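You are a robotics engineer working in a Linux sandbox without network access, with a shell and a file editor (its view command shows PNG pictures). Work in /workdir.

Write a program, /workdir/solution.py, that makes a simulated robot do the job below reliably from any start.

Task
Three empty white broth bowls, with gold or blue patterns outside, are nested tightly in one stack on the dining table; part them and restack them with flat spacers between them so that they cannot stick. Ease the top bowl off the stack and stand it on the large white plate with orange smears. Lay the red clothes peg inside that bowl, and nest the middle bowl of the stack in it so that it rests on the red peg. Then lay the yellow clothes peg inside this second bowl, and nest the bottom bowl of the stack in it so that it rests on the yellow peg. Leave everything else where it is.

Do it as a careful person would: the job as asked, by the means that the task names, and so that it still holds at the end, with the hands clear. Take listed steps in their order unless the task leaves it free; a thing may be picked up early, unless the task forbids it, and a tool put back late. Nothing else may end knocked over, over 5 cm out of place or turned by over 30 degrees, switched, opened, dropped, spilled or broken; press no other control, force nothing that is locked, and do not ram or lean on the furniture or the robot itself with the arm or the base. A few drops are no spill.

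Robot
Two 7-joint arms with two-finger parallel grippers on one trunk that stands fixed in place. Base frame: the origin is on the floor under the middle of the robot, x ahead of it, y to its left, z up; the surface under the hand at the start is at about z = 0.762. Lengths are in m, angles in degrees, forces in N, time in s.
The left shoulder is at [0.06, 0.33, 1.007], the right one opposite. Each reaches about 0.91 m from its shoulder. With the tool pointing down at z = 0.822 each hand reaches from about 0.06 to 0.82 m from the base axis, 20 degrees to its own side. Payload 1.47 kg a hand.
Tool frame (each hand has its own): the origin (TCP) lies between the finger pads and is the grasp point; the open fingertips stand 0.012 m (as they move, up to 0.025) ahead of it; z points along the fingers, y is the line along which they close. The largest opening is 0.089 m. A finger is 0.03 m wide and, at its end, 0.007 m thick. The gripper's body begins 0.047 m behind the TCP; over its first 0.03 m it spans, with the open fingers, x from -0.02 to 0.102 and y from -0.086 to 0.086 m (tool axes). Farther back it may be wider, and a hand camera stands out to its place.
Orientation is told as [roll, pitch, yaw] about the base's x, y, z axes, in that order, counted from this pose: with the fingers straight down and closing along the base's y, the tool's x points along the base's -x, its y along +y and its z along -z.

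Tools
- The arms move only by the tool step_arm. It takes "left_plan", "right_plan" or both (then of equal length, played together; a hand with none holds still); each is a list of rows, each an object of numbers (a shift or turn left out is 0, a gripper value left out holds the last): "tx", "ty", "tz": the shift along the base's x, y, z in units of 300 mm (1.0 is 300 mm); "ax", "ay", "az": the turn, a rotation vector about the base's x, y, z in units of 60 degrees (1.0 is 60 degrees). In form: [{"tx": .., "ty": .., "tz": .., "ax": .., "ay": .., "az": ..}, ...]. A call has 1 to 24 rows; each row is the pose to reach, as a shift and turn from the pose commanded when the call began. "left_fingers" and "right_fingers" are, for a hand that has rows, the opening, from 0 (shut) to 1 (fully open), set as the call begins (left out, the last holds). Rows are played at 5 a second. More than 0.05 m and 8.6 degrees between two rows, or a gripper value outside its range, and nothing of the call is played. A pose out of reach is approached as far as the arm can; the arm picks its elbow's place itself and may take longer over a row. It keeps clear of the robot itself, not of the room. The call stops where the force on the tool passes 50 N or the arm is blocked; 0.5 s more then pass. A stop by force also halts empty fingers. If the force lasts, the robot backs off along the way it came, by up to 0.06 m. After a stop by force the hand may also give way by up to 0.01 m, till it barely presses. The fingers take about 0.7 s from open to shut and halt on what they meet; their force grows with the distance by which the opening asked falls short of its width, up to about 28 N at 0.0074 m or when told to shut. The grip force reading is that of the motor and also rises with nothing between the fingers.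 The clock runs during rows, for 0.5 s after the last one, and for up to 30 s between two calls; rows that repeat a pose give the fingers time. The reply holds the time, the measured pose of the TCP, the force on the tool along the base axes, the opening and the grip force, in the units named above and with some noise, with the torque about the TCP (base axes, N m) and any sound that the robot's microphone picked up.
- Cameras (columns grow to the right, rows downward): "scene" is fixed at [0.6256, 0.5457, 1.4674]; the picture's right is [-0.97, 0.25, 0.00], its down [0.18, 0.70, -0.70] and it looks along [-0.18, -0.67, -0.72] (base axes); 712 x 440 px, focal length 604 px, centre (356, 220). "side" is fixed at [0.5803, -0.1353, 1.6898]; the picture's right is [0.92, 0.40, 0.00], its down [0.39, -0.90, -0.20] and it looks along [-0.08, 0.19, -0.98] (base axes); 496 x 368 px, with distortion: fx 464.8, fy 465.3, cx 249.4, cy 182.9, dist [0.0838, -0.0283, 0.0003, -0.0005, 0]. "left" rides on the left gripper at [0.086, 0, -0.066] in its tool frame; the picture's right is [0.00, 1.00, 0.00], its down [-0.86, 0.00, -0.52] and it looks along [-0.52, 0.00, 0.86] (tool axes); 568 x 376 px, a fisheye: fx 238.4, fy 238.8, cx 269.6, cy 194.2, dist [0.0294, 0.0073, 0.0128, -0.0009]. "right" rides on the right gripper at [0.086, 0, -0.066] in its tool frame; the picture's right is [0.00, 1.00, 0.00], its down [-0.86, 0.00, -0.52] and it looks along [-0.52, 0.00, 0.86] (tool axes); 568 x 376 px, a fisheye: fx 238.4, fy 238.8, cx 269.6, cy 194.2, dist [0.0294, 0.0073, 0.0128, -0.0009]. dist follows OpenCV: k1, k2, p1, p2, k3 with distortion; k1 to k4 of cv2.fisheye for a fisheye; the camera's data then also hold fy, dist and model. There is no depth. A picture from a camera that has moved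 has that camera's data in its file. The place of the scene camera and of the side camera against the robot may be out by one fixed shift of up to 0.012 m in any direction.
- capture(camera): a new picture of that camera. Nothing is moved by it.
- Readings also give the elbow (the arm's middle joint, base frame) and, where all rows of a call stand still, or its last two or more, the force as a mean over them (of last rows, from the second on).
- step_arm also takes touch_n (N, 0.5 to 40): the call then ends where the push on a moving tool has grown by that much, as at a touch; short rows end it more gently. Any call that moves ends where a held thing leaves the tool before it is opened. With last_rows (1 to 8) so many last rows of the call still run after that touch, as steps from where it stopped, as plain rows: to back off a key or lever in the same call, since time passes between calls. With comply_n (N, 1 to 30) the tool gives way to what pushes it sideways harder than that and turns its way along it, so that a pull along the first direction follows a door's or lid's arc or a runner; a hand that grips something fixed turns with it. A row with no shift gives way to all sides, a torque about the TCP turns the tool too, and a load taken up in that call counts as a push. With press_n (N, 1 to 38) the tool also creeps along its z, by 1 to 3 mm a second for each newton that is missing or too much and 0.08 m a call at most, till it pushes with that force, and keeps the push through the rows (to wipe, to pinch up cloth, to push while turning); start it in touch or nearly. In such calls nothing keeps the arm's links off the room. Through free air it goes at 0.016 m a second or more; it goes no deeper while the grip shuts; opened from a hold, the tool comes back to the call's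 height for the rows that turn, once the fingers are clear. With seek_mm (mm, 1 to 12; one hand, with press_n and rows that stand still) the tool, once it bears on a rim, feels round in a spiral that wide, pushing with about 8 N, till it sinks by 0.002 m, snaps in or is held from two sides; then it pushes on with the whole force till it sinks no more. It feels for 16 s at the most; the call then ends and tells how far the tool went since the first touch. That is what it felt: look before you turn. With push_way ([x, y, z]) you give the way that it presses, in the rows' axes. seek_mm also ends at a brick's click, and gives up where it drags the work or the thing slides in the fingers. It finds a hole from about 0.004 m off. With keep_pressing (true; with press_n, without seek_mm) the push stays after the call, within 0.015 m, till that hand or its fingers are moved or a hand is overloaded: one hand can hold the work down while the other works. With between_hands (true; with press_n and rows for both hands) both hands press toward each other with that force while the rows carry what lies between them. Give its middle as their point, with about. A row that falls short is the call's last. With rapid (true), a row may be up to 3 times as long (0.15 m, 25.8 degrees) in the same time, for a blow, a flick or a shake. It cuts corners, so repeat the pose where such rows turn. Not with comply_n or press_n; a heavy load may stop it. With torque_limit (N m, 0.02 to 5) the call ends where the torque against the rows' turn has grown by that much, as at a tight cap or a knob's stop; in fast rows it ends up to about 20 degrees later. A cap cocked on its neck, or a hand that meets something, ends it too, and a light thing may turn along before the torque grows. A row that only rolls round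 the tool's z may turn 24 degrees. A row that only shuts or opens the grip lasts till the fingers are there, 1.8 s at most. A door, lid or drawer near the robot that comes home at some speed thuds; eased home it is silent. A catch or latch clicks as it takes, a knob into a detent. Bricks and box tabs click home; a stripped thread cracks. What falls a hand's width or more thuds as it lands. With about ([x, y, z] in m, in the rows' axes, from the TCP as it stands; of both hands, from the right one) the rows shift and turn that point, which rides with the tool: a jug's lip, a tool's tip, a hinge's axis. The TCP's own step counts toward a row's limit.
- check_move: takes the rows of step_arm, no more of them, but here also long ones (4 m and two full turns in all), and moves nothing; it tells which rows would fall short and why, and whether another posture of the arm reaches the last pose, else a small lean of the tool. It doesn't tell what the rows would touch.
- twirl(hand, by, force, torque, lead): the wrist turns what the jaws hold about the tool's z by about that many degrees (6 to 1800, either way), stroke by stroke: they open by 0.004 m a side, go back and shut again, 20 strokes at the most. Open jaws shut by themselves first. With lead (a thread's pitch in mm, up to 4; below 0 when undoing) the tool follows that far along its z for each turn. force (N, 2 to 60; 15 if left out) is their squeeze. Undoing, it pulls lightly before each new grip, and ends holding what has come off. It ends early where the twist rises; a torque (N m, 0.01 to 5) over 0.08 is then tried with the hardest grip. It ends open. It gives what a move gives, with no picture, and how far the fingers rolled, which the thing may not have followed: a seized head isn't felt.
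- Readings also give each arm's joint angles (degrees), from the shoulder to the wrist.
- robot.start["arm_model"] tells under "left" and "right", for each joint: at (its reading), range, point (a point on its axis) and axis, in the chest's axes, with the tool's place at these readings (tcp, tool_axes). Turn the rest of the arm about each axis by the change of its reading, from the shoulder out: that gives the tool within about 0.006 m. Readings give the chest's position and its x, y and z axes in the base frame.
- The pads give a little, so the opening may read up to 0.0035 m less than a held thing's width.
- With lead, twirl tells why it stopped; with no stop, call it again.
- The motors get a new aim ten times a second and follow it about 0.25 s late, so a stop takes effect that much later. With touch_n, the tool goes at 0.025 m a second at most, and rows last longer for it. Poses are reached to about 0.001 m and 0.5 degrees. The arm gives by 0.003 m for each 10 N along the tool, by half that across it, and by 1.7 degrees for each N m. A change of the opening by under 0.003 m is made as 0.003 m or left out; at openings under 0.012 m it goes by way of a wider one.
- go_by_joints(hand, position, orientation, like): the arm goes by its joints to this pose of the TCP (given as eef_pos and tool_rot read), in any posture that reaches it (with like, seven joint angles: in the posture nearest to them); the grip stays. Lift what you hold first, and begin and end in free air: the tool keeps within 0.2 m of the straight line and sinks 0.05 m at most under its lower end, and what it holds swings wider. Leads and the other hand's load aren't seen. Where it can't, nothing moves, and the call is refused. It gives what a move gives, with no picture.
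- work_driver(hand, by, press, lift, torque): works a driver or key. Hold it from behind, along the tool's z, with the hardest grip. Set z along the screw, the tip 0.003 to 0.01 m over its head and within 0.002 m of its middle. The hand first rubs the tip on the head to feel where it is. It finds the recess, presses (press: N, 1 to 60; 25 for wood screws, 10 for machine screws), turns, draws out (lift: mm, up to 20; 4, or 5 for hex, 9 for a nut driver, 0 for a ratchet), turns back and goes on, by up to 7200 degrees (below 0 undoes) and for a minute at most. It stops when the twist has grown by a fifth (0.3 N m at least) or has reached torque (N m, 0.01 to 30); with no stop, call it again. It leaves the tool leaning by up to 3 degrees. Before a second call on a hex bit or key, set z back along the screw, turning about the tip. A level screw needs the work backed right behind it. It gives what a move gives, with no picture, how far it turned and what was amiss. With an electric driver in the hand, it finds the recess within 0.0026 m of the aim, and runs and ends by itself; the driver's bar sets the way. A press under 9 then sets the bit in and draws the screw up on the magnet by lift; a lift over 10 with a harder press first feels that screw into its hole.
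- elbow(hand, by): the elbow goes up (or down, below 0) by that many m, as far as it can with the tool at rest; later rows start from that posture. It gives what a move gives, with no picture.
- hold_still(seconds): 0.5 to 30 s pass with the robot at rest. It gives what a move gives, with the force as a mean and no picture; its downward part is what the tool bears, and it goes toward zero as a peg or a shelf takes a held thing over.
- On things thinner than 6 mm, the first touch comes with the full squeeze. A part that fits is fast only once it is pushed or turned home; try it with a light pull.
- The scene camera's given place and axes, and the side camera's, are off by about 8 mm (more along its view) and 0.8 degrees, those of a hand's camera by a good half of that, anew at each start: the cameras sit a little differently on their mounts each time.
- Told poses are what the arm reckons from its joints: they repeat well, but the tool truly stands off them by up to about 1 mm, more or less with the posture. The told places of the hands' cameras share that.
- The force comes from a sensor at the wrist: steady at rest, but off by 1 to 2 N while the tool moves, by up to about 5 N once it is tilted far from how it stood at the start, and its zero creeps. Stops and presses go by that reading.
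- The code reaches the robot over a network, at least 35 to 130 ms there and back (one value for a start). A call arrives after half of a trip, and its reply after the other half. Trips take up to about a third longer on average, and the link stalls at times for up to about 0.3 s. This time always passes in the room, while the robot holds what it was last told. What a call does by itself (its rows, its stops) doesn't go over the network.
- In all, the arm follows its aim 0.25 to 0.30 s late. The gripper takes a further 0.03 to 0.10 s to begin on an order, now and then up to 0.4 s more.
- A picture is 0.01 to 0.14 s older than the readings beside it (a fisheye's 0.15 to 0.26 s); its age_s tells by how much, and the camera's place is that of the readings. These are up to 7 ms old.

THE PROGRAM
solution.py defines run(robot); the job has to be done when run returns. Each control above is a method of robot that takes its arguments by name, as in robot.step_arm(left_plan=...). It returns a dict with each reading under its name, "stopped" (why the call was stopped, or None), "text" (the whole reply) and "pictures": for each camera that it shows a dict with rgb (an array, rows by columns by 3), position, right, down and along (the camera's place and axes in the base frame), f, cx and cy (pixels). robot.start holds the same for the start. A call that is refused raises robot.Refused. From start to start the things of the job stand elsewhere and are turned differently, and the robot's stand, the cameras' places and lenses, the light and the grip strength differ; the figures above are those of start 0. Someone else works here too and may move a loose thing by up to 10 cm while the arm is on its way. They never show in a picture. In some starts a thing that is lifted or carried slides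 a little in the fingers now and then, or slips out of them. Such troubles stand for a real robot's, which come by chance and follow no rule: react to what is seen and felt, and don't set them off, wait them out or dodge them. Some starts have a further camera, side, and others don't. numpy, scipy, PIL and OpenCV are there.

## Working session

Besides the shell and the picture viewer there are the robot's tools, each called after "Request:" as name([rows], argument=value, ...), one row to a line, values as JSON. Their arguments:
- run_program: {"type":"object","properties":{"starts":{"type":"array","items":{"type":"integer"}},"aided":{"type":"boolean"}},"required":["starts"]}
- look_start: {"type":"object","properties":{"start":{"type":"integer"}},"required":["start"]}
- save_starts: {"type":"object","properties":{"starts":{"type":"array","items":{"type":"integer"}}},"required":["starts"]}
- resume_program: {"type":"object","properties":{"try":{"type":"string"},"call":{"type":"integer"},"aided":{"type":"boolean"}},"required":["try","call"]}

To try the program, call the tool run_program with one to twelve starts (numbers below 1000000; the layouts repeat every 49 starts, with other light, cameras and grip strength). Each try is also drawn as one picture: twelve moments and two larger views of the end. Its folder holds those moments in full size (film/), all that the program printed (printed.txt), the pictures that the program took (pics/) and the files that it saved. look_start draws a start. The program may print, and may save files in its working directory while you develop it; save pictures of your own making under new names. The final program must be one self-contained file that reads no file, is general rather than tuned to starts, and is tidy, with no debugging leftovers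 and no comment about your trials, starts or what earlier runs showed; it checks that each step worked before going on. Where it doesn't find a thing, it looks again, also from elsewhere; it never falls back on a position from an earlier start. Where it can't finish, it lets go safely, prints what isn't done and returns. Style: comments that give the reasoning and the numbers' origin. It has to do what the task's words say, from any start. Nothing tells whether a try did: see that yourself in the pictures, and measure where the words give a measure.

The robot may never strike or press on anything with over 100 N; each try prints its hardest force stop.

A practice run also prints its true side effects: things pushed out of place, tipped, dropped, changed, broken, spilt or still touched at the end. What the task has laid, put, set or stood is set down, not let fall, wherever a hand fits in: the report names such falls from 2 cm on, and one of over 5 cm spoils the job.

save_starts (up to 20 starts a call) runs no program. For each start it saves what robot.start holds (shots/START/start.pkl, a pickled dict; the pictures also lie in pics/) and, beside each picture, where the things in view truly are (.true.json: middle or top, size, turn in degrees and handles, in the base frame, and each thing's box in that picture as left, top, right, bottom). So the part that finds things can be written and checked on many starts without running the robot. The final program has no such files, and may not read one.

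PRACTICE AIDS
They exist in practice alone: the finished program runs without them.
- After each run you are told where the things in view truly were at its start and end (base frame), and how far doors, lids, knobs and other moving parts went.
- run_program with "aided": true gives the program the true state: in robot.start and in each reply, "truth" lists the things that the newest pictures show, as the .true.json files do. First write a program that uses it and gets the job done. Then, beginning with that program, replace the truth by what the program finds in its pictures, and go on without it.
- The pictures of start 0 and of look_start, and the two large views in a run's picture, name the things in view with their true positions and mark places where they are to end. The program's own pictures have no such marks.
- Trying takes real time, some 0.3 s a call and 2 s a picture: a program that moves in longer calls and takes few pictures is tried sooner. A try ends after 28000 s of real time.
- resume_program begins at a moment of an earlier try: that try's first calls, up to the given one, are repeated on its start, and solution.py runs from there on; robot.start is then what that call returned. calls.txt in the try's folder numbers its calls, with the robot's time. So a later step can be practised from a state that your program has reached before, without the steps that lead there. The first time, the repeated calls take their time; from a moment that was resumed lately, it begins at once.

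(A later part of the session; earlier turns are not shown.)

```bash
cd /workdir && cat src/c_vision.py
```

```text
# ---------------------------------------------------------------- pictures

FIELD = np.radians(64)                  # the fisheye's image circle ends a little beyond this
COVERED = 255

# Colour measures are ratios, so that shadows and the exposure drop out; the offsets tame the grain.
COLOURS = {
    "white": lambda r, g, b: np.log((g + b) / 2 + 20),
    "red": lambda r, g, b: np.log((r + 15) / (g + 15)),
    "yellow": lambda r, g, b: np.log((np.minimum(r, g) + 15) / (b + 15)),
}


def sample(image, pixels, order=1):
    return map_coordinates(image, [pixels[..., 1], pixels[..., 0]], order=order, mode="nearest")


@dataclass
class Camera:
    """A lens at a place; the columns of `axes` are the picture's right, down and viewing direction."""
    lens: dict
    at: np.ndarray
    axes: np.ndarray

    def corrected(self, error):
        """The camera shifted and turned in its own axes."""
        return Camera(self.lens, self.at + self.axes @ error[:3], self.axes @ turn(error[3:]))

    def project(self, points):
        """Pixels of the points, by OpenCV's lens models; far outside the picture if out of view."""
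        x, y, z = np.moveaxis((points - self.at) @ self.axes, -1, 0)
        lens, radius = self.lens, np.maximum(np.hypot(x, y), 1e-9)
        angle, k = np.arctan2(radius, z), lens.get("dist", np.zeros(5))
        if lens.get("model") == "fisheye":
            spread = angle * np.polyval([k[3], k[2], k[1], k[0], 1], angle ** 2)
        else:
            spread = np.tan(np.minimum(angle, FIELD))
            spread = spread * np.polyval([k[4], k[1], k[0], 1], np.minimum(spread ** 2, 1))
        scale = np.where(angle < np.radians(88), spread, 5) / radius
        return np.stack([lens["cx"] + lens["f"] * x * scale, lens["cy"] + lens.get("fy", lens["f"]) * y * scale], -1)

    def normals(self, points, along, outward):
        """Pixels of points on an edge that runs `along`, and the edge's outward normals in the picture."""
        pixels = self.project(points)
        normal = unit((self.project(points + 1e-4 * unit(along)) - pixels)[:, ::-1] * [1, -1])
        return pixels, normal * np.sign(np.sum((self.project(points + 1e-4 * outward) - pixels) * normal, 1))[:, None]


def find_edges(image, pixels, normals, reach):
    """The sharpest fall of the image within `reach` pixels along each normal: its place and its size."""
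    offsets = np.arange(-reach - 1, reach + 1.01, 0.25)
    profile = sample(image, pixels[:, None] + offsets[:, None] * normals[:, None])
    falls, offsets = profile[:, :-8] - profile[:, 8:], offsets[4:-4]
    best = np.argmax(falls * (1 - 0.3 * (offsets / reach) ** 2), 1)
    rows = np.arange(len(best))
    inner = np.clip(best, 2, len(offsets) - 3)
    before, middle, after = falls[rows, inner - 2], falls[rows, inner], falls[rows, inner + 2]
    shift = 0.25 * (after - before) / np.maximum(2 * middle - before - after, 1e-9)
    return pixels + (offsets[inner] + np.clip(shift, -0.5, 0.5))[:, None] * normals, np.where(best == inner, middle, 0)


def mount_error(camera, pictures, width):
    """How a hand camera truly sits, from the outline of the open fingers, which are black and at a known
    place. The camera is in tool axes. Averaging pictures from several poses evens out the background."""
    half, thick, tip, inner = 0.0147, 0.0076, fingertip(width) - 0.0013, width / 2
    edges = (((half, inner + 0.002, tip), (half, inner + thick - 0.002, tip), 3, (0, 0, 1)),
             ((half - 0.004, inner, tip), (0.004 - half, inner, tip), 9, (0, -1, 0.5)),
             ((-half, inner, tip - 0.005), (-half, inner, tip - 0.034), 12, (0, -1, 0)),
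             ((half, inner + thick, tip - 0.003), (half, inner + thick, tip - 0.014), 6, (0, 1, 0)))
    outline = np.array([(point, np.subtract(end, begin), outward) for begin, end, count, outward in edges
                        for point in np.linspace(begin, end, count)])
    points, along, outward = np.concatenate([outline, outline * [1, -1, 1]]).transpose(1, 0, 2)
    dark = -np.mean(pictures, (0, 3))

    # A search over shifts, most of which lie along the view, then a fit of all six errors.
    across = np.arange(-0.014, 0.0141, 0.001)
    shifts = np.stack(combinations(across, across, np.arange(-0.024, 0.0241, 0.0015)), 1)
    pixels = camera.project(points - (shifts @ camera.axes.T)[:, None])
    normals, blurred = camera.normals(points, along, outward)[1], gaussian_filter(np.log(20 - dark), 1.2)
    steps = sample(blurred, pixels + 2 * normals) - sample(blurred, pixels - 2 * normals)
    error = np.r_[shifts[np.clip(steps, -1, 0.6).mean(1).argmax()], 0, 0, 0]
    for reach in (4, 2.5):
        pixels, normals = camera.corrected(error).normals(points, along, outward)
        found, size = find_edges(gaussian_filter(dark, 0.6), pixels, normals, reach)

        def misfit(trial):
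            off = np.sum((camera.corrected(trial).project(points) - found) * normals, 1)
            return np.r_[off[size > 8] / 0.4, trial[:3] / 0.006, trial[3:] / 0.006]

        error = least_squares(misfit, error, loss="soft_l1", x_scale=0.005).x
    return error


class View:
    """A picture with its camera, and a map of its parts that the robot or tall things cover."""

    def __init__(self, rgb, camera, spheres):
        self.camera = camera
        self.rgb = cv2.GaussianBlur(rgb.astype(np.float32), (0, 0), 0.7)
        self.colours = {name: measure(*np.moveaxis(self.rgb, -1, 0)) for name, measure in COLOURS.items()}
        around = level(np.linspace(0, 2 * np.pi, 48, endpoint=False))
        self.robot = np.full(rgb.shape[:2], COVERED, np.uint8)
        self.paint(self.robot, camera.at + (np.sin(FIELD) * around + np.cos(FIELD) * UP) @ camera.axes.T, 0)
        self.robot[:2] = self.robot[-2:] = self.robot[:, :2] = self.robot[:, -2:] = COVERED
        for centre, radius in zip(*spheres):
            ray = centre - camera.at
            if ray @ camera.axes[:, 2] > radius + 0.004:
                self.paint(self.robot, centre + 1.1 * radius * around[::4] @ swing(UP, unit(ray)).T, COVERED)
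        self.labels = self.robot

    def paint(self, image, points, label, margin=0):
        outline = cv2.convexHull(np.rint(self.camera.project(points)).astype(np.int32))
        cv2.fillConvexPoly(image, outline, label)
        if margin:
            cv2.polylines(image, [outline], True, label, 2 * margin)

    def cover(self, mug, handle, bowls):
        """Mark what the mug and the bowls hide. The opening of bowl number n is labelled n + 1."""
        labels, angles = np.zeros_like(self.robot), np.linspace(0, 2 * np.pi, 36, endpoint=False)
        for rim in sorted([*bowls, *[mug] * bool(mug)], key=lambda ring: -np.linalg.norm(ring.centre - self.camera.at)):
            out = rim.outward(angles)
            if rim is mug:
                self.paint(labels, np.vstack([rim.centre + MUG_R * out, rim.centre + MUG_FOOT * out - MUG_H * UP]),
                           COVERED, 2)
                self.paint(labels, np.vstack([rim.centre + reach * level(handle) - depth * UP + 0.008 * out
                                              for reach, depth in ((MUG_R, 0.008), (MUG_HANDLE - 0.008, 0.012),
                                                                   (MUG_HANDLE - 0.008, 0.06), (MUG_R, 0.085))]),
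                           COVERED, 2)
            else:
                self.paint(labels, np.vstack([rim.centre + (r + BOWL_THICK / 2) * out + (h - BOWL_H) * rim.axis
                                              for r, h in BOWL_WALL]), COVERED, 2)
                self.paint(labels, rim.centre + (BOWL_R - BOWL_THICK) * out,
                           1 + [rim is other for other in bowls].index(True))
        self.labels = np.maximum(labels, self.robot)

    def look(self, image, points, label=0):
        """The image's values at the points, and whether each of them is in sight."""
        pixels = self.camera.project(points)
        return sample(image, pixels), sample(self.labels, pixels, 0) == label

    def detail(self, points):
        """A weight for how near and how squarely the points of a level surface are seen."""
        ray = self.camera.at - points
        return (0.3 * ray[..., 2] / np.sum(ray ** 2, -1)) ** 4


# ---------------------------------------------------------------- finding rims

# The edge that shows: its radius and depth under the top, its colour measure, the fall across it that counts in full.
Kind = namedtuple("Kind", "radius depth colour fall")
BOWL = Kind(0.0805, 0.0012, "white", 0.10)
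PLATE = Kind(0.1002, 0.0036, "white", 0.10)
SAUCER = Kind(0.0752, 0.0030, "white", 0.10)
MUG = Kind(0.0422, 0.0013, "red", 0.5)
STANDING = dict(rise=0.001, tilt=0.003)     # how free the fit is for a thing that stands on the table
SURE = 0.6
PEG_CONTRAST = 0.25


def ring_candidates(views, kind, heights, count):
    """The places where most of a level circle of that size lies on an edge in all views."""
    step, angles = 2 * CELL, np.linspace(0, 2 * np.pi, 40, endpoint=False)
    margin = int(kind.radius / step) + 3
    scores = []
    for height in heights:
        points = area_points(height - kind.depth, step, margin * step)
        rows, columns = np.subtract(points.shape[:2], 2 * margin)
        support, seen = np.zeros((2, rows, columns))
        for view in views:
            values, visible = view.look(view.colours[kind.colour], points)
            slope = np.gradient(values)
            weight = visible * view.detail(points) ** 0.25
            for cos, sin, _ in level(angles):
                i, j = margin + np.rint(kind.radius / step * np.array([cos, sin])).astype(int)
                part = np.s_[i:i + rows, j:j + columns]
                fall = -(slope[0][part] * cos + slope[1][part] * sin)
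                aslant = np.abs(slope[1][part] * cos - slope[0][part] * sin)
                support += weight[part] * np.clip((fall - aslant) / kind.fall * 2, 0, 1)
                seen += weight[part]
        scores.append(support / (seen + 0.5 * len(angles)))
    scores, found = np.array(scores), []
    for _ in range(count):
        k, i, j = np.unravel_index(scores.argmax(), scores.shape)
        found.append(Ring(np.array([AREA_X[0] + i * step, AREA_Y[0] + j * step, heights[k]])))
        scores[:, max(i - 6, 0):i + 7, max(j - 6, 0):j + 7] = 0
    return found


def fit_ring(views, kind, guess, reaches=(5, 3, 2), rise=0.02, tilt=0.2):
    """Fit a rim to the edges near a guess; `rise` and `tilt` say how free it is in those ways.
    Gives the rim, the share of its visible part that lies on an edge, and how many whole rims that part amounts to."""
    angles = np.linspace(0, 2 * np.pi, 90, endpoint=False)

    # The unknowns are the rim's shift and tilt, and a shift of each picture: the arm's own errors
    # move a whole picture by a few tenths of a pixel, which must not count against the fit.
    shifts = np.full(2 * len(views), 0.3)
    spread, change = np.r_[0.05, 0.05, rise, tilt, tilt, shifts], np.zeros(5 + len(shifts))

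    def ring_at(trial):
        return Ring(guess.centre + trial[:3], turn([*trial[3:5], 0]) @ guess.axis)

    def circle(ring):
        return ring.centre - kind.depth * ring.axis + kind.radius * ring.outward(angles)

    for reach in (*reaches, 1.5):
        ring = ring_at(change)
        out, points = ring.outward(angles), circle(ring)
        nudged = np.array([circle(ring_at(change[:5] + 1e-4 * step)) for step in np.eye(5)])
        slopes = np.zeros((len(views), len(angles), len(change)))
        offsets, weights, visible = np.zeros((3, len(views), len(angles)))
        for n, view in enumerate(views):
            pixels, normals = view.camera.normals(points, np.cross(ring.axis, out), out)
            slopes[n, :, :5] = np.sum((view.camera.project(nudged) - pixels) * normals, -1).T / 1e-4
            slopes[n, :, 5 + 2 * n:7 + 2 * n] = normals
            pixels += change[5 + 2 * n:7 + 2 * n]
            found, size = find_edges(view.colours[kind.colour], pixels, normals, reach)
            offsets[n], visible[n] = np.sum((pixels - found) * normals, 1), sample(view.labels, pixels, 0) == 0
            if kind is BOWL and np.linalg.norm(view.camera.at - ring.centre) < 0.25:
                # Close up, the patterned outer wall shows under the near side of the rim and misleads.
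                visible[n] *= np.sum(unit(view.camera.at - points) * (out - 0.3 * ring.axis), 1) < 0.03
            weights[n] = visible[n] * np.clip(size / kind.fall, 0, 1)
        step, flat = np.zeros_like(change), slopes.reshape(-1, len(change))
        for scale in np.geomspace(reach / 2, 0.5, 5):       # reweighted least squares, ever less tolerant
            trust = (weights ** 2 / (1 + ((offsets + slopes @ step) / scale) ** 2)).ravel() / 0.5 ** 2
            step = -np.linalg.solve(flat.T * trust @ flat + np.diag(spread ** -2.0),
                                    flat.T @ (trust * offsets.ravel()) + change / spread ** 2)
        change += step
    detail = np.array([view.detail(ring.centre) for view in views]) ** 0.25
    on_edge = np.minimum(2 * weights, 1) * (np.abs(offsets + slopes @ step) < 1)
    return ring_at(change), detail @ on_edge.sum(1) / max(detail @ visible.sum(1), 1e-9), visible.mean(1).sum()


def rough_ring(views, guess, pivot, shift, tilt):
    """Search a bowl's rim farther from a guess than a fit can reach: try many shifts, and
    tilts about the pivot, then ever smaller ones round the best."""
    random, best = np.random.default_rng(0), guess
    for share in (1, 0.5, 0.25, 0.12):
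        trials = random.normal(size=(1500, 6)) * share * np.repeat([shift, tilt], 3)
        trials[0] = 0
        rotations = turn(trials[:, 3:])
        centres = pivot + rotations @ (best.centre - pivot) + trials[:, :3]
        out = best.outward(np.linspace(0, 2 * np.pi, 36, endpoint=False)) @ rotations.transpose(0, 2, 1)
        score = 0
        for view in views:
            inner, outer = (view.look(view.colours["white"], centres[:, None] + (BOWL.radius + side) * out)
                            for side in np.array([-1, 1]) * (0.0015 + 0.003 * share))
            falls = np.clip((inner[0] - outer[0]) / BOWL.fall, -0.5, 1)
            score = score + view.detail(guess.centre) ** 0.25 * np.sum(falls * inner[1] * outer[1], 1)
        best = Ring(centres[score.argmax()], rotations[score.argmax()] @ best.axis)
    return best


def find_standing(views, kind, height):
    """The clearest rim of that kind and height on the table, or None."""
    fits = [fit_ring(views, kind, guess, **STANDING) for guess in ring_candidates(views, kind, [TABLE + height], 3)]
    ring, support, sight = max(fits, key=lambda fit: fit[1] * min(fit[2], 1.2))
    return Ring(np.r_[ring.centre[:2], TABLE + height]) if support > SURE and sight > 0.8 else None


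def find_bowls(views, mug, handle):
    """The top rims of all bowls, also of one that has slipped and leans on something. Each rim
    that is found is marked in the views, so that one partly behind it is judged by the rest."""
    guesses = ring_candidates(views, BOWL, np.arange(BOWL_H, BOWL_H + 0.065, NESTED / 2) + TABLE, 5)
    found = []
    while guesses:
        fits = [fit_ring(views, BOWL, guess) for guess in guesses]
        if max(fit[1] for fit in fits) < SURE:
            fits = [fit_ring(views, BOWL, rough_ring(views, guess, guess.centre, 0.008, 0.2)) for guess in guesses[:2]]
        fits = [(support, ring) for ring, support, sight in fits
                if support > SURE and support * sight > 1.1 and ring.centre[2] > TABLE + BOWL_H - 0.012]
        if not fits:
            break
        found.append(max(fits, key=lambda fit: fit[0])[1])
        guesses = [guess for guess in guesses if gap(guess.centre, found[-1].centre) > 0.04]
        for view in views:
            view.cover(mug, handle, found)
    return tuple(found)


def mosaic(views, colour, points, labels=0, reference=None):
    """A colour measure at the points, as a mean over the views that see them; NaN where none does.
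    With a reference, each view's values are counted from its median over that part of the points."""
    total = weight = 0
    for view in views:
        values, visible = view.look(view.colours[colour], points, labels)
        if reference is not None and np.any(visible & reference):
            values -= np.median(values[visible & reference])
        share = visible * view.detail(points)
        total, weight = total + share * values, weight + share
    return np.where(weight > 0, total / np.maximum(weight, 1e-12), np.nan)


def is_smeared(views, plate):
    """Whether there is orange on the plate. The saucer's purple smears aren't yellow at all."""
    radius, angle = combinations(np.arange(0.01, 0.085, 0.004), np.linspace(0, 2 * np.pi, 90))
    yellow = mosaic(views, "yellow", plate.centre + radius[:, None] * level(angle) - (PLATE_H - PLATE_FLOOR) * UP)
    return np.mean(yellow > np.median(yellow[np.isfinite(yellow)]) + 0.1) > 0.01 if np.isfinite(yellow).any() else False


def find_handle(views, mug):
    """The heading in which the mug's colour shows beside it, at the handle's top, in every view."""
    angles = np.radians(np.arange(0, 360, 1.5))
    points = mug.centre - 0.014 * UP + np.arange(0.055, 0.074, 0.003)[:, None, None] * level(angles)
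    values, visible = np.transpose([view.look(view.colours["red"], points) for view in views], (1, 0, 2, 3))
    least = np.where(visible > 0, values, np.inf).min(0)
    return angles[gaussian_filter(np.where(np.isfinite(least), least, 0).mean(0), 3, mode="wrap").argmax()]


def find_scene(views):
    """The mug, the bowls and the plate; tall things first, since they hide parts of the lower ones."""
    for view in views:
        view.cover(None, 0, ())
    mug = find_standing(views, MUG, MUG_H)
    handle = find_handle(views, mug) if mug else 0.0
    for view in views:
        view.cover(mug, handle, ())
    bowls = find_bowls(views, mug, handle)
    return Scene(find_standing(views, PLATE, PLATE_H), mug, handle, bowls=bowls)


# ---------------------------------------------------------------- finding pegs and the other things

def disc(radius):
    size = 2 * int(round(radius / CELL)) + 1
    return cv2.getStructuringElement(cv2.MORPH_ELLIPSE, (size, size))


def peg_shows(view, scene, colour, peg):
    """How much more of the colour a view shows on the peg than beside it; None if it is out of sight."""
    along, across = combinations(np.linspace(-0.42, 0.42, 15) * PEG_L, (-0.017, -0.004, 0.004, 0.017))
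    points = peg.centre + along[:, None] * level(peg.heading) + across[:, None] * level(peg.heading + np.pi / 2)
    values, visible = view.look(view.colours[colour], points, scene.bowl_at(peg.centre))
    on, beside = visible & (np.abs(across) < 0.01), visible & (np.abs(across) > 0.01)
    return np.mean(values[on]) - np.median(values[beside]) if on.sum() > 9 and beside.sum() > 3 else None


def find_peg(views, scene, colour):
    """The clearest streak of that colour that has a peg's size, or None."""
    points = area_points(0)
    points[..., 2] = scene.support(points) + PEG_H / 2
    values = mosaic(views, colour, points, scene.bowl_at(points))
    seen = np.isfinite(values)

    # The top-hat filter keeps what is narrower than 0.03. Where nothing is seen, the nearest
    # value stands in, so that no narrow leftovers of wide things arise there.
    nearest = distance_transform_edt(~seen, return_distances=False, return_indices=True)
    contrast = cv2.morphologyEx(np.float32(np.nan_to_num(values[tuple(nearest)])), cv2.MORPH_TOPHAT, disc(0.016)) * seen
    best, most = None, PEG_CONTRAST
    for threshold in (0.2, 0.3, 0.45, 0.6):
        # The closing bridges the steel spring in the peg's middle.
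        blobs = cv2.connectedComponents(cv2.morphologyEx(np.uint8(contrast > threshold), cv2.MORPH_CLOSE, disc(0.004)))[1]
        for index in np.flatnonzero(np.bincount(blobs.ravel())[1:] > 0.3 * PEG_L * PEG_W / CELL ** 2) + 1:
            part = blobs == index
            part &= contrast > 0.25 * np.percentile(contrast[part], 90)
            places = points[part][:, :2]
            axes = np.linalg.eigh(np.cov(places.T, aweights=contrast[part]))[1][:, ::-1]
            low, high = np.percentile(places @ axes, [0.5, 99.5], 0)
            length, width = high - low
            if abs(length - PEG_L) > 0.015 or width > 0.028:
                continue
            centre = np.r_[axes @ [(low[0] + high[0]) / 2, np.average(places @ axes[:, 1], weights=contrast[part])], 0]
            peg = Peg(centre + (scene.support(centre) + PEG_H / 2) * UP, np.arctan2(axes[1, 0], axes[0, 0]))

            # Something on the floor lines up with a place on the table from one viewpoint only.
            shows = sorted(filter(None, (peg_shows(view, scene, colour, peg) for view in views)), reverse=True)
            agreed = shows[min(len(views), 2) - 1:]
            if agreed and agreed[0] > most + 0.05 * (best is not None):
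                best, most = peg, agreed[0]
    return best


def peg_overhang(view, colour, end, along):
    """How much farther than expected a held peg's end on the camera's side sticks out; 0 if that doesn't show.
    Seen from above against a white bowl, the end's lower edge is where the colour stops."""
    offsets, across = np.arange(-0.02, 0.0201, 0.0005), unit(np.cross(UP, along))
    points = (end - PEG_H / 2 * np.cross(along, across) + offsets[:, None, None] * along
              + np.arange(-0.009, 0.0091, 0.0005)[:, None] * across)
    profile = view.look(view.colours[colour], points)[0].max(1)
    falls = profile[:-4] - profile[4:]
    return offsets[2:-2][falls.argmax()] if falls.max() > 0.15 else 0.0


def convex(mask):
    return cv2.fillConvexPoly(np.zeros(mask.shape, np.uint8), cv2.convexHull(cv2.findNonZero(np.uint8(mask))), 1)


def map_table(views, scene, pegs):
    """Maps of the distance from the low things, and of how far the table top surely goes on."""
    points = area_points(TABLE)
    known = gap(points, scene.plate.centre) < PLATE_R + 0.006
    for rim in scene.bowls:
        known |= gap(points, rim.centre) < BOWL_R
    if scene.mug:
        known |= line_gap(points, scene.mug.centre, scene.handle, 0, MUG_HANDLE) < 0.015
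        known |= gap(points, scene.mug.centre) < MUG_R + 0.006
    for peg in pegs:
        known |= line_gap(points, peg.centre, peg.heading, -PEG_L / 2, PEG_L / 2) < 0.016
    between_things = (convex(known) > 0) & ~known

    # The cloth is a pale blue-grey. A place is taken if it is far darker or redder than that in all
    # views; the white saucer can't be told from glare like this, so it is found by its rim.
    taken = np.zeros_like(known)
    for height in (0.004, LOW_H - 0.005):
        seen, free = np.zeros(known.shape, int), np.zeros_like(known)
        for view in views:
            pixels = view.camera.project(points + height * UP)
            visible = sample(view.labels, pixels, 0) == 0
            if np.sum(visible & between_things) > 300:
                white, red = (sample(view.colours[name], pixels) for name in ("white", "red"))
                seen += visible
                free |= (visible & (white > np.median(white[visible & between_things]) - 0.8)
                         & (red < np.percentile(red[visible & between_things], 30) + 0.2))
        taken |= (seen > 1) & ~free
    taken = cv2.morphologyEx(np.uint8(taken & ~known), cv2.MORPH_OPEN, disc(0.004))
    saucer = find_standing(views, SAUCER, PLATE_H)
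    if saucer:
        taken[gap(points, saucer.centre) < SAUCER.radius] = 1

    # The table is convex, so it goes on between the things that stand on it, and a little beyond
    # them where it is still bright; the floor and the hanging cloth are darker.
    bright = np.uint8(mosaic(views, "white", points, reference=between_things) > -0.2)
    bright = cv2.morphologyEx(bright, cv2.MORPH_OPEN, disc(0.012))
    top = convex((bright > 0) & (distance_transform_edt(1 - convex(known)) * CELL < 0.07))
    return distance_transform_edt(1 - taken) * CELL, distance_transform_edt(top) * CELL
```

Request:
run_program(starts=[4,22,47,39], aided=true)

```text
start 4: the program ran to its end; ended at 778 s after 379 calls; force stops 0; side effects: none; picture: runs/018_start4/film.png
truly, at the start (base frame, m): broth bowl middle [0.59, -0.12, 0.821], turned -90.0 degrees; plate middle [0.61, 0.105, 0.771], turned -90.0 degrees; clothes peg middle [0.921, 0.188, 0.766], turned -32.0 degrees; broth bowl middle [0.59, -0.12, 0.81], turned -90.0 degrees; clothes peg middle [0.48, 0.01, 0.766], turned -90.0 degrees; broth bowl middle [0.59, -0.12, 0.798], turned -90.0 degrees; remote power button middle [0.586, -0.28, 0.781], slid to -0.0 (shut 0.0, open 0.002); remote channel button middle [0.605, -0.316, 0.781], slid to -0.0 (shut 0.0, open 0.002); remote control middle [0.615, -0.335, 0.77], turned 28.0 degrees; remote number one button middle [0.62, -0.348, 0.781], slid to -0.0 (shut 0.0, open 0.002); remote number two button middle [0.63, -0.367, 0.781], slid to -0.0 (shut 0.0, open 0.002); remote number three button middle [0.639, -0.386, 0.781], slid to -0.0 (shut 0.0, open 0.002); mug middle [0.753, 0.207, 0.815], turned -80.0 degrees; saucer middle [0.735,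 -0.035, 0.771], turned -90.0 degrees; teaspoon middle [0.78, -0.119, 0.765], turned -20.0 degrees
truly, at the end (base frame, m): broth bowl middle [0.612, 0.105, 0.802], turned -91.0 degrees; plate middle [0.61, 0.105, 0.771], turned -90.0 degrees; clothes peg middle [0.614, 0.105, 0.783], turned -163.0 degrees; broth bowl middle [0.613, 0.104, 0.824], turned -93.0 degrees; clothes peg middle [0.614, 0.105, 0.806], turned -118.0 degrees; broth bowl middle [0.613, 0.103, 0.846], turned -95.0 degrees; remote channel button middle [0.605, -0.316, 0.781], slid to -0.0 (shut 0.0, open 0.002); remote number one button middle [0.62, -0.348, 0.781], slid to -0.0 (shut 0.0, open 0.002); remote power button middle [0.586, -0.28, 0.781], slid to -0.0 (shut 0.0, open 0.002); remote number two button middle [0.63, -0.367, 0.781], slid to -0.0 (shut 0.0, open 0.002); remote number three button middle [0.639, -0.386, 0.781], slid to -0.0 (shut 0.0, open 0.002); remote control middle [0.615, -0.335, 0.77], turned 28.0 degrees; mug middle [0.753, 0.207, 0.815], turned -80.0 degrees
truly, parts that move: remote power button slides from 0 (shut) to 2 (open) mm: -0 at the start, -0 to -0 on the way, -0 at the end; remote channel button slides from 0 (shut) to 2 (open) mm: -0 at the start, -0 to -0 on the way, -0 at the end; remote number one button slides from 0 (shut) to 2 (open) mm: -0 at the start, -0 to -0 on the way, -0 at the end; remote number two button slides from 0 (shut) to 2 (open) mm: -0 at the start, -0 to -0 on the way, -0 at the end; remote number three button slides from 0 (shut) to 2 (open) mm: -0 at the start, -0 to -0 on the way, -0 at the end
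Done: the three bowls stand on the plate with a peg between each pair.

start 22: the program ran to its end; ended at 1300 s after 618 calls; force stops 0; side effects: none; picture: runs/018_start22/film.png
truly, at the start (base frame, m): broth bowl middle [0.545, -0.148, 0.821], turned -135.0 degrees; plate middle [0.718, -0.003, 0.771], turned -135.0 degrees; clothes peg middle [0.838, 0.076, 0.766], turned -99.0 degrees; broth bowl middle [0.545, -0.148, 0.81], turned -135.0 degrees; clothes peg middle [0.559, 0.021, 0.766], turned -135.0 degrees; broth bowl middle [0.545, -0.148, 0.798], turned -135.0 degrees; remote power button middle [0.428, -0.259, 0.781], slid to -0.0 (shut 0.0, open 0.002); remote channel button middle [0.417, -0.297, 0.781], slid to -0.0 (shut 0.0, open 0.002); remote number one button middle [0.404, -0.331, 0.781], slid to -0.0 (shut 0.0, open 0.002); remote number two button middle [0.398, -0.351, 0.781], slid to -0.0 (shut 0.0, open 0.002); remote control middle [0.41, -0.318, 0.77], turned -17.0 degrees; remote number three button middle [0.392, -0.371, 0.781], slid to -0.0 (shut 0.0, open 0.002); teaspoon middle [0.68, -0.282, 0.765], turned -65.0 degrees
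truly, at the end (base frame, m): broth bowl middle [0.718, -0.005, 0.802], turned -136.0 degrees; plate middle [0.718, -0.003, 0.771], turned -135.0 degrees; clothes peg middle [0.717, -0.003, 0.782], turned -140.0 degrees; broth bowl middle [0.717, -0.005, 0.823], turned -136.0 degrees; clothes peg middle [0.72, -0.007, 0.804], turned -71.0 degrees; broth bowl middle [0.72, -0.007, 0.845], turned -137.0 degrees; remote number one button middle [0.404, -0.331, 0.781], slid to -0.0 (shut 0.0, open 0.002); remote number two button middle [0.398, -0.351, 0.781], slid to -0.0 (shut 0.0, open 0.002); remote number three button middle [0.392, -0.371, 0.781], slid to -0.0 (shut 0.0, open 0.002); remote channel button middle [0.417, -0.297, 0.781], slid to -0.0 (shut 0.0, open 0.002); remote control middle [0.41, -0.318, 0.77], turned -17.0 degrees; remote power button middle [0.428, -0.259, 0.781], slid to -0.0 (shut 0.0, open 0.002); teaspoon middle [0.68, -0.282, 0.765], turned -65.0 degrees; saucer middle [0.707, -0.191, 0.771], turned -135.0 degrees
truly, parts that move: remote power button slides from 0 (shut) to 2 (open) mm: -0 at the start, -0 to -0 on the way, -0 at the end; remote channel button slides from 0 (shut) to 2 (open) mm: -0 at the start, -0 to -0 on the way, -0 at the end; remote number one button slides from 0 (shut) to 2 (open) mm: -0 at the start, -0 to -0 on the way, -0 at the end; remote number two button slides from 0 (shut) to 2 (open) mm: -0 at the start, -0 to -0 on the way, -0 at the end; remote number three button slides from 0 (shut) to 2 (open) mm: -0 at the start, -0 to -0 on the way, -0 at the end
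Done: the three bowls stand on the plate with a peg between each pair.

start 47: the program ran to its end; ended at 516 s after 321 calls; force stops 0; side effects: none; picture: runs/018_start47/film.png
truly, at the start (base frame, m): broth bowl middle [0.39, -0.12, 0.821], turned -90.0 degrees; plate middle [0.41, 0.105, 0.771], turned -90.0 degrees; clothes peg middle [0.688, 0.172, 0.766], turned -87.0 degrees; broth bowl middle [0.39, -0.12, 0.81], turned -90.0 degrees; clothes peg middle [0.28, 0.01, 0.766], turned -90.0 degrees; broth bowl middle [0.39, -0.12, 0.798], turned -90.0 degrees; remote power button middle [0.386, -0.28, 0.781], slid to -0.0 (shut 0.0, open 0.002); remote channel button middle [0.405, -0.316, 0.781], slid to -0.0 (shut 0.0, open 0.002); remote number one button middle [0.42, -0.348, 0.781], slid to -0.0 (shut 0.0, open 0.002); remote control middle [0.415, -0.335, 0.77], turned 28.0 degrees; remote number two button middle [0.43, -0.367, 0.781], slid to -0.0 (shut 0.0, open 0.002); remote number three button middle [0.439, -0.385, 0.781], slid to -0.0 (shut 0.0, open 0.002); teaspoon middle [0.58, -0.119, 0.765], turned -20.0 degrees; mug middle [0.553, 0.207, 0.815], turned -80.0 degrees; saucer middle [0.535, -0.035, 0.771], turned -90.0 degrees
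truly, at the end (base frame, m): broth bowl middle [0.412, 0.105, 0.802], turned -92.0 degrees; plate middle [0.41, 0.105, 0.771], turned -90.0 degrees; clothes peg middle [0.403, 0.116, 0.786], turned -78.0 degrees; broth bowl middle [0.414, 0.105, 0.828], turned -93.0 degrees; clothes peg middle [0.415, 0.104, 0.809], turned -91.0 degrees; broth bowl middle [0.415, 0.102, 0.849], turned -90.0 degrees; remote number three button middle [0.439, -0.385, 0.781], slid to -0.0 (shut 0.0, open 0.002); remote number two button middle [0.43, -0.367, 0.781], slid to -0.0 (shut 0.0, open 0.002); remote number one button middle [0.42, -0.348, 0.781], slid to -0.0 (shut 0.0, open 0.002); mug middle [0.553, 0.207, 0.815], turned -80.0 degrees; remote channel button middle [0.405, -0.316, 0.781], slid to -0.0 (shut 0.0, open 0.002); remote control middle [0.415, -0.335, 0.77], turned 28.0 degrees; remote power button middle [0.386, -0.28, 0.781], slid to -0.0 (shut 0.0, open 0.002); teaspoon middle [0.58, -0.119, 0.765], turned -20.0 degrees; tea bowl middle [0.82, 0.27, 0.789], turned -90.0 degrees
truly, parts that move: remote power button slides from 0 (shut) to 2 (open) mm: -0 at the start, -0 to -0 on the way, -0 at the end; remote channel button slides from 0 (shut) to 2 (open) mm: -0 at the start, -0 to -0 on the way, -0 at the end; remote number one button slides from 0 (shut) to 2 (open) mm: -0 at the start, -0 to -0 on the way, -0 at the end; remote number two button slides from 0 (shut) to 2 (open) mm: -0 at the start, -0 to -0 on the way, -0 at the end; remote number three button slides from 0 (shut) to 2 (open) mm: -0 at the start, -0 to -0 on the way, -0 at the end
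While trying to nest the middle bowl on the red peg: the load slipped out of the fingers.
Done: the three bowls stand on the plate with a peg between each pair.

start 39: the program ran to its end; ended at 632 s after 348 calls; force stops 0; side effects: none; picture: runs/018_start39/film.png
truly, at the start (base frame, m): broth bowl middle [0.59, -0.07, 0.821], turned -90.0 degrees; plate middle [0.61, 0.155, 0.771], turned -90.0 degrees; clothes peg middle [0.858, 0.249, 0.766], turned 37.0 degrees; broth bowl middle [0.59, -0.07, 0.81], turned -90.0 degrees; clothes peg middle [0.48, 0.06, 0.766], turned -90.0 degrees; broth bowl middle [0.59, -0.07, 0.798], turned -90.0 degrees; remote power button middle [0.586, -0.23, 0.781], slid to -0.0 (shut 0.0, open 0.002); remote channel button middle [0.605, -0.266, 0.781], slid to -0.0 (shut 0.0, open 0.002); remote number one button middle [0.62, -0.298, 0.781], slid to -0.0 (shut 0.0, open 0.002); remote control middle [0.615, -0.285, 0.77], turned 28.0 degrees; remote number two button middle [0.63, -0.317, 0.781], slid to -0.0 (shut 0.0, open 0.002); remote number three button middle [0.639, -0.336, 0.781], slid to -0.0 (shut 0.0, open 0.002); teaspoon middle [0.78, -0.069, 0.765], turned -20.0 degrees; saucer middle [0.735, 0.015, 0.771], turned -90.0 degrees; mug middle [0.753, 0.257, 0.815], turned -80.0 degrees
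truly, at the end (base frame, m): broth bowl middle [0.61, 0.155, 0.802], turned -87.0 degrees; plate middle [0.61, 0.155, 0.771], turned -90.0 degrees; clothes peg middle [0.611, 0.155, 0.784], turned 76.0 degrees; broth bowl middle [0.611, 0.155, 0.824], turned -90.0 degrees; clothes peg middle [0.611, 0.155, 0.806], turned -97.0 degrees; broth bowl middle [0.612, 0.154, 0.847], turned -84.0 degrees; remote number one button middle [0.62, -0.298, 0.781], slid to -0.0 (shut 0.0, open 0.002); remote number two button middle [0.63, -0.317, 0.781], slid to -0.0 (shut 0.0, open 0.002); remote number three button middle [0.639, -0.336, 0.781], slid to -0.0 (shut 0.0, open 0.002); remote channel button middle [0.605, -0.266, 0.781], slid to -0.0 (shut 0.0, open 0.002); remote power button middle [0.586, -0.23, 0.781], slid to -0.0 (shut 0.0, open 0.002); remote control middle [0.615, -0.285, 0.77], turned 28.0 degrees; mug middle [0.753, 0.257, 0.815], turned -80.0 degrees
truly, parts that move: remote power button slides from 0 (shut) to 2 (open) mm: -0 at the start, -0 to -0 on the way, -0 at the end; remote channel button slides from 0 (shut) to 2 (open) mm: -0 at the start, -0 to -0 on the way, -0 at the end; remote number one button slides from 0 (shut) to 2 (open) mm: -0 at the start, -0 to -0 on the way, -0 at the end; remote number two button slides from 0 (shut) to 2 (open) mm: -0 at the start, -0 to -0 on the way, -0 at the end; remote number three button slides from 0 (shut) to 2 (open) mm: -0 at the start, -0 to -0 on the way, -0 at the end
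Done: the three bowls stand on the plate with a peg between each pair.
```

```bash
cd /workdir; cut -c1-260 runs/018_start47/log.txt
```

```text
  25 SCENE #0+6 e[560.0,-80.9,-0.3]t0.7/0 e[-0.8,0.0,0.5]t0.6/0 plate e[-0.4,0.1,0.5]t0.0/0 mug [548,224] 282 | B[390,-120,821]t0y-90 B[390,-120,810]t0y-90 B[390,-120,798]t0y-90 P[688,172,766]h3t0 P[280,10,766]h0t0 L[410,105,771] M[553,207,815]
       red e[-2.4,-0.2,0.5] 0 [1.07, 0.92, 0.84]
       yellow e[-7.0,-0.3,0.5] -1 [0.74, 0.72]
  25 MOVE BOWL step 0
       plan r c0.9 cl24 lean20 w27 at[438,-186,873] -54.0 1 0.0085
  41   fit #6 e[-1.7,0.9,-0.9]t0.2/0 s0.79 v0.69
  44   fit #7 e[-2.8,0.8,-0.7]t0.2/0 s0.77 v0.64
  47   shut 0.0077 [ 0.2 -1.7  0.1]
  50   taken w 0.008 F [-0.3 -0.1 -2.5] rib -54.0
  51   fit #8 e[-1.6,-0.4,0.0]t1.8/2 s0.84 v0.60
  51   fit #8 e[-2.9,1.0,-0.6]t2.2/2 s0.86 v0.63
       to r c0.0 cl24 lean21 w27 at[459,38,856]
  57   carried z 0.9533 w 0.008 B[411,105,900]t1y-91 B[390,-120,810]t0y-90 B[390,-120,798]t0y-90 P[688,172,766]h3t0 P[280,10,766]h0t0 L[410,105,771] M[553,207,815]
  58   fit #9 e[-1.0,0.1,-0.4]t0.7/1 s0.99 v0.59
  59   fit #10 e[-0.6,-0.2,0.5]t0.1/0 s1.00 v1.31
  65   fit #11 e[0.8,-2.1,1.2]t0.5/0 s0.89 v0.59
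  69   touch -0.1 F [-0.4  0.2 -1.2] w 0.008
  98 SCENE #12+6 e[-0.9,-0.1,0.6]t0.8/0 e[-1.3,0.7,1.0]t0.3/0 e[560.0,-80.7,-0.0]t0.6/0 plate e[-0.6,-0.1,0.5]t0.0/0 mug [548,224] 280 | B[409,107,802]t0y-91 B[390,-120,810]t0y-90 B[390,-120,798]t0y-90 P[688,172,766]h3t0 P[280,10,766]h0t0 L[410,105,771] M[553,
       red e[-2.4,-0.2,0.5] 0 [1.07, 0.94, 0.85]
       yellow e[-7.0,-0.1,0.5] -0 [0.76, 0.74]
  98 MOVE PEG step 1
       pinch l c0.1 cl24 lean4 w36 at[684,172,788] h3 l4 a0
 120   touch 1.1 F [-0.3  0.3  0.2] w 0.0357
 122   shut 0.014 [0.  0.  0.2]
 122   taken w 0.014 B[409,107,802]t0y-91 B[390,-120,810]t0y-90 B[390,-120,798]t0y-90 P[688,171,767]h3t1 P[280,10,766]h0t0 L[410,105,771] M[553,207,815]
       to l c0.2 cl16 lean4 w24 at[406,108,806]
 128   carried z 0.8831 w 0.014 B[409,107,802]t0y-91 B[390,-120,810]t0y-90 B[390,-120,798]t0y-90 P[410,108,858]h3t1 P[280,10,766]h0t0 L[410,105,771] M[553,207,815]
 130   fit #19 e[-1.2,0.6,-0.1]t0.4/0 s0.92 v1.72
       overhang 2.5
 136   touch 3.2 F [0.3 0.3 0.5] w 0.014
 165 SCENE #20+6 e[-0.7,0.1,0.8]t0.6/0 e[560.0,-80.9,-0.2]t0.7/0 e[-1.2,0.8,0.9]t0.4/0 plate e[-0.6,0.0,0.5]t0.0/0 mug [548,224] 280 | B[409,107,802]t0y-91 B[390,-120,810]t0y-90 B[390,-120,798]t0y-90 P[408,108,784]h3t1 P[280,10,766]h0t0 L[410,105,771] M[553,20
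       red e[-2.2,-0.9,0.0] -0 [0.97, 0.96, 0.68]
       yellow e[-6.9,-0.1,0.5] 1 [0.75, 0.73]
 165 MOVE BOWL step 2
       plan r c0.9 cl24 lean20 w27 at[438,-186,863] -54.0 1 0.0085
 182   fit #26 e[-2.0,1.0,-1.4]t0.3/0 s0.92 v0.69
 185   fit #27 e[-2.6,1.3,-1.2]t0.4/0 s0.86 v0.68
 188   shut 0.0077 [ 0.8  0.7 -0.1]
 191   taken w 0.008 F [-0.5 -0.1 -2.2] rib -54.0
 192   fit #28 e[-1.3,-0.1,0.1]t1.5/2 s0.94 v0.60
       to r c0.0 cl24 lean21 w27 at[457,41,878]
 199   ! right [457,42,942] [0.  0.  0.1] stopped in row 18 (right hand): the held thing left the tool; the commanded pose is now the measured [] B[412,105,802]t0y-92 B[421,91,828]t23y-95 B[389,-119,798]t0y-90 P[402,116,786]h11t16 P[280,10,766]h0t0 L[410,105,7
 199 TROUBLE the load slipped out of the fingers | B[412,105,802]t0y-92 B[421,91,828]t23y-95 B[389,-119,798]t0y-90 P[402,116,786]h11t16 P[280,10,766]h0t0 L[410,105,771] M[553,207,815]
 225 SCENE #29+6 e[561.0,-81.7,-0.1]t0.6/0 e[-0.8,-0.3,1.0]t0.5/0 plate e[-0.5,-0.0,0.5]t0.0/0 mug [548,224] 280 | B[412,105,802]t0y-92 B[421,91,828]t23y-95 B[389,-119,798]t0y-90 P[402,116,786]h11t16 P[280,10,766]h0t0 L[410,105,771] M[553,207,815]
 225 TROUBLE not all bowls are in sight, right side up | B[412,105,802]t0y-92 B[421,91,828]t23y-95 B[389,-119,798]t0y-90 P[402,116,786]h11t16 P[280,10,766]h0t0 L[410,105,771] M[553,207,815]
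 250 SCENE #29+13 e[560.7,-81.3,-0.1]t0.6/0 e[-1.0,-0.4,0.7]t0.5/0 e[-1.3,-0.5,-1.7]t22.5/23 plate e[-0.6,-0.0,0.5]t0.0/0 mug [548,224] 280 | B[412,105,802]t0y-92 B[421,91,828]t23y-95 B[389,-119,798]t0y-90 P[402,116,786]h11t16 P[280,10,766]h0t0 L[410,105,771] 
       red e[29.4,-494.6,0.5] 28 [0.95, 0.93, 0.0]
       yellow e[-4.0,-0.2,0.5] -0 [0.77, 0.77, 0.71]
 250 MOVE BOWL step 2
       plan r c1.1 cl24 lean12 w27 at[406,29,900] 270.0 1 0.0085
 273   fit #42 e[-0.7,0.7,-1.8]t22.6/23 s0.98 v0.68
 276   fit #43 e[-1.1,0.5,-1.2]t22.6/23 s0.90 v0.67
 279   shut 0.0077 [-0.3  0.2  0.4]
 282   taken w 0.0077 F [ 0.   0.  -2.9] rib 270.0
 283   fit #44 e[-1.2,-1.2,1.0]t22.3/23 s0.94 v0.59
       to r c0.0 cl24 lean20 w27 at[408,29,874]
 287   carried z 0.9292 w 0.008 B[412,105,802]t0y-92 B[409,109,878]t1y-93 B[389,-119,798]t0y-90 P[402,116,786]h12t16 P[280,10,766]h0t0 L[410,105,771] M[553,207,815]
 288   fit #45 e[-1.2,1.2,-0.0]t1.1/1 s0.98 v0.61
 289   fit #46 e[-1.2,0.5,0.5]t0.4/0 s0.83 v0.99
 294   fit #47 e[-1.2,0.3,-0.3]t0.1/0 s0.97 v0.61
 298   touch 3.5 F [-0.2 -0.2 -1.4] w 0.0077
 329 SCENE #48+6 e[-1.8,0.1,0.9]t3.9/4 e[-0.7,-0.2,1.2]t0.6/0 e[560.9,-81.8,-0.2]t0.7/0 plate e[-0.5,0.1,0.5]t0.0/0 mug [548,224] 280 | B[412,105,802]t0y-92 B[415,105,828]t4y-94 B[389,-119,798]t0y-90 P[403,116,786]h12t12 P[280,10,766]h0t0 L[410,105,771] M[553,
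       yellow None None
 329 TROUBLE the yellow peg isn't in sight | B[412,105,802]t0y-92 B[415,105,828]t4y-94 B[389,-119,798]t0y-90 P[403,116,786]h12t12 P[280,10,766]h0t0 L[410,105,771] M[553,207,815]
 360 SCENE #48+13 e[560.7,-81.3,-0.2]t0.6/0 e[-0.8,-0.4,0.8]t0.5/0 e[-1.7,0.3,0.4]t3.9/4 plate e[-0.5,-0.0,0.5]t0.0/0 mug [548,224] 280 | B[412,105,802]t0y-92 B[415,105,828]t4y-94 B[389,-119,798]t0y-90 P[403,116,786]h12t12 P[280,10,766]h0t0 L[410,105,771] M[55
       yellow e[-4.0,-0.4,0.5] 0 [0.78, 0.75, 0.75]
 360 MOVE PEG step 3
       pinch r c0.1 cl24 lean4 w36 at[278,10,788] h180 l4 a-0
 396   touch 0.5 F [ 0.1 -0.4  0.3] w 0.036
 398   shut 0.014 [-0.5 -0.2 -0.5]
 398   taken w 0.014 B[412,105,802]t0y-92 B[415,105,828]t4y-94 B[389,-119,798]t0y-90 P[403,116,786]h12t12 P[280,9,767]h0t0 L[410,105,771] M[553,207,815]
       to r c0.3 cl15 lean4 w24 at[417,104,831]
 402   carried z 0.9149 w 0.014 B[412,105,802]t0y-92 B[415,105,828]t4y-94 B[389,-119,798]t0y-90 P[403,116,786]h12t12 P[420,105,892]h0t0 L[410,105,771] M[553,207,815]
 405   fit #62 e[0.8,0.4,0.1]t3.8/4 s0.81 v1.50
       overhang -5.5
 411   touch 2.4 F [ 0.1 -0.3  0.3] w 0.014
 440 SCENE #63+6 e[-1.2,0.5,0.4]t4.8/4 e[-0.8,-0.2,0.7]t0.7/0 e[561.1,-81.7,-0.1]t0.6/0 plate e[-0.6,0.0,0.5]t0.0/0 mug [548,224] 282 | B[412,105,802]t0y-92 B[414,104,828]t4y-93 B[389,-119,798]t0y-90 P[403,116,786]h11t12 P[414,104,810]h0t2 L[410,105,771] M[553
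       yellow e[-3.0,-0.4,-0.4] -1 [0.85, 0.79, 0.56]
 440 MOVE BOWL step 4
       plan r c0.9 cl24 lean20 w27 at[436,-184,847] -54.0 1 0.012
 458   fit #69 e[-2.0,0.7,-0.4]t0.4/0 s0.95 v0.69
 462   fit #70 e[-2.6,1.0,-0.1]t0.3/0 s0.88 v0.64
 464   shut 0.0077 [ 0.1 -0.5  0.1]
 468   taken w 0.0077 F [-0.6 -0.1 -2.2] rib -54.0
 469   fit #71 e[0.7,-2.1,0.6]t1.2/0 s0.98 v0.57
       to r c0.0 cl24 lean19 w27 at[461,39,899]
 475   carried z 0.9649 w 0.0077 B[412,105,802]t0y-92 B[414,104,828]t4y-93 B[414,104,916]t1y-90 P[403,116,786]h11t12 P[414,104,810]h0t2 L[410,105,771] M[553,207,815]
 476   fit #72 e[-0.5,0.3,-0.2]t0.4/1 s0.98 v0.58
 478   fit #73 e[-1.4,0.4,-0.2]t4.9/4 s0.81 v0.98
 482   fit #74 e[-1.3,-0.6,-0.6]t0.1/0 s0.97 v0.58
 486   touch -1.6 F [ 0.1 -0.5 -1.5] w 0.0077
 516 SCENE #75+6 e[-0.7,0.2,0.5]t2.1/2 e[534.9,-302.7,-51.1]t0.7/2 plate e[-0.5,0.1,0.5]t0.0/0 mug [548,224] 280 | B[412,105,802]t0y-92 B[414,105,828]t5y-93 B[415,102,849]t2y-90 P[403,116,786]h12t10 P[415,104,809]h179t2 L[410,105,771] M[553,207,815]
 516 END 1021s real B[412,105,802]t0y-92 B[414,105,828]t5y-93 B[415,102,849]t2y-90 P[403,116,786]h12t10 P[415,104,809]h179t2 L[410,105,771] M[553,207,815]
```

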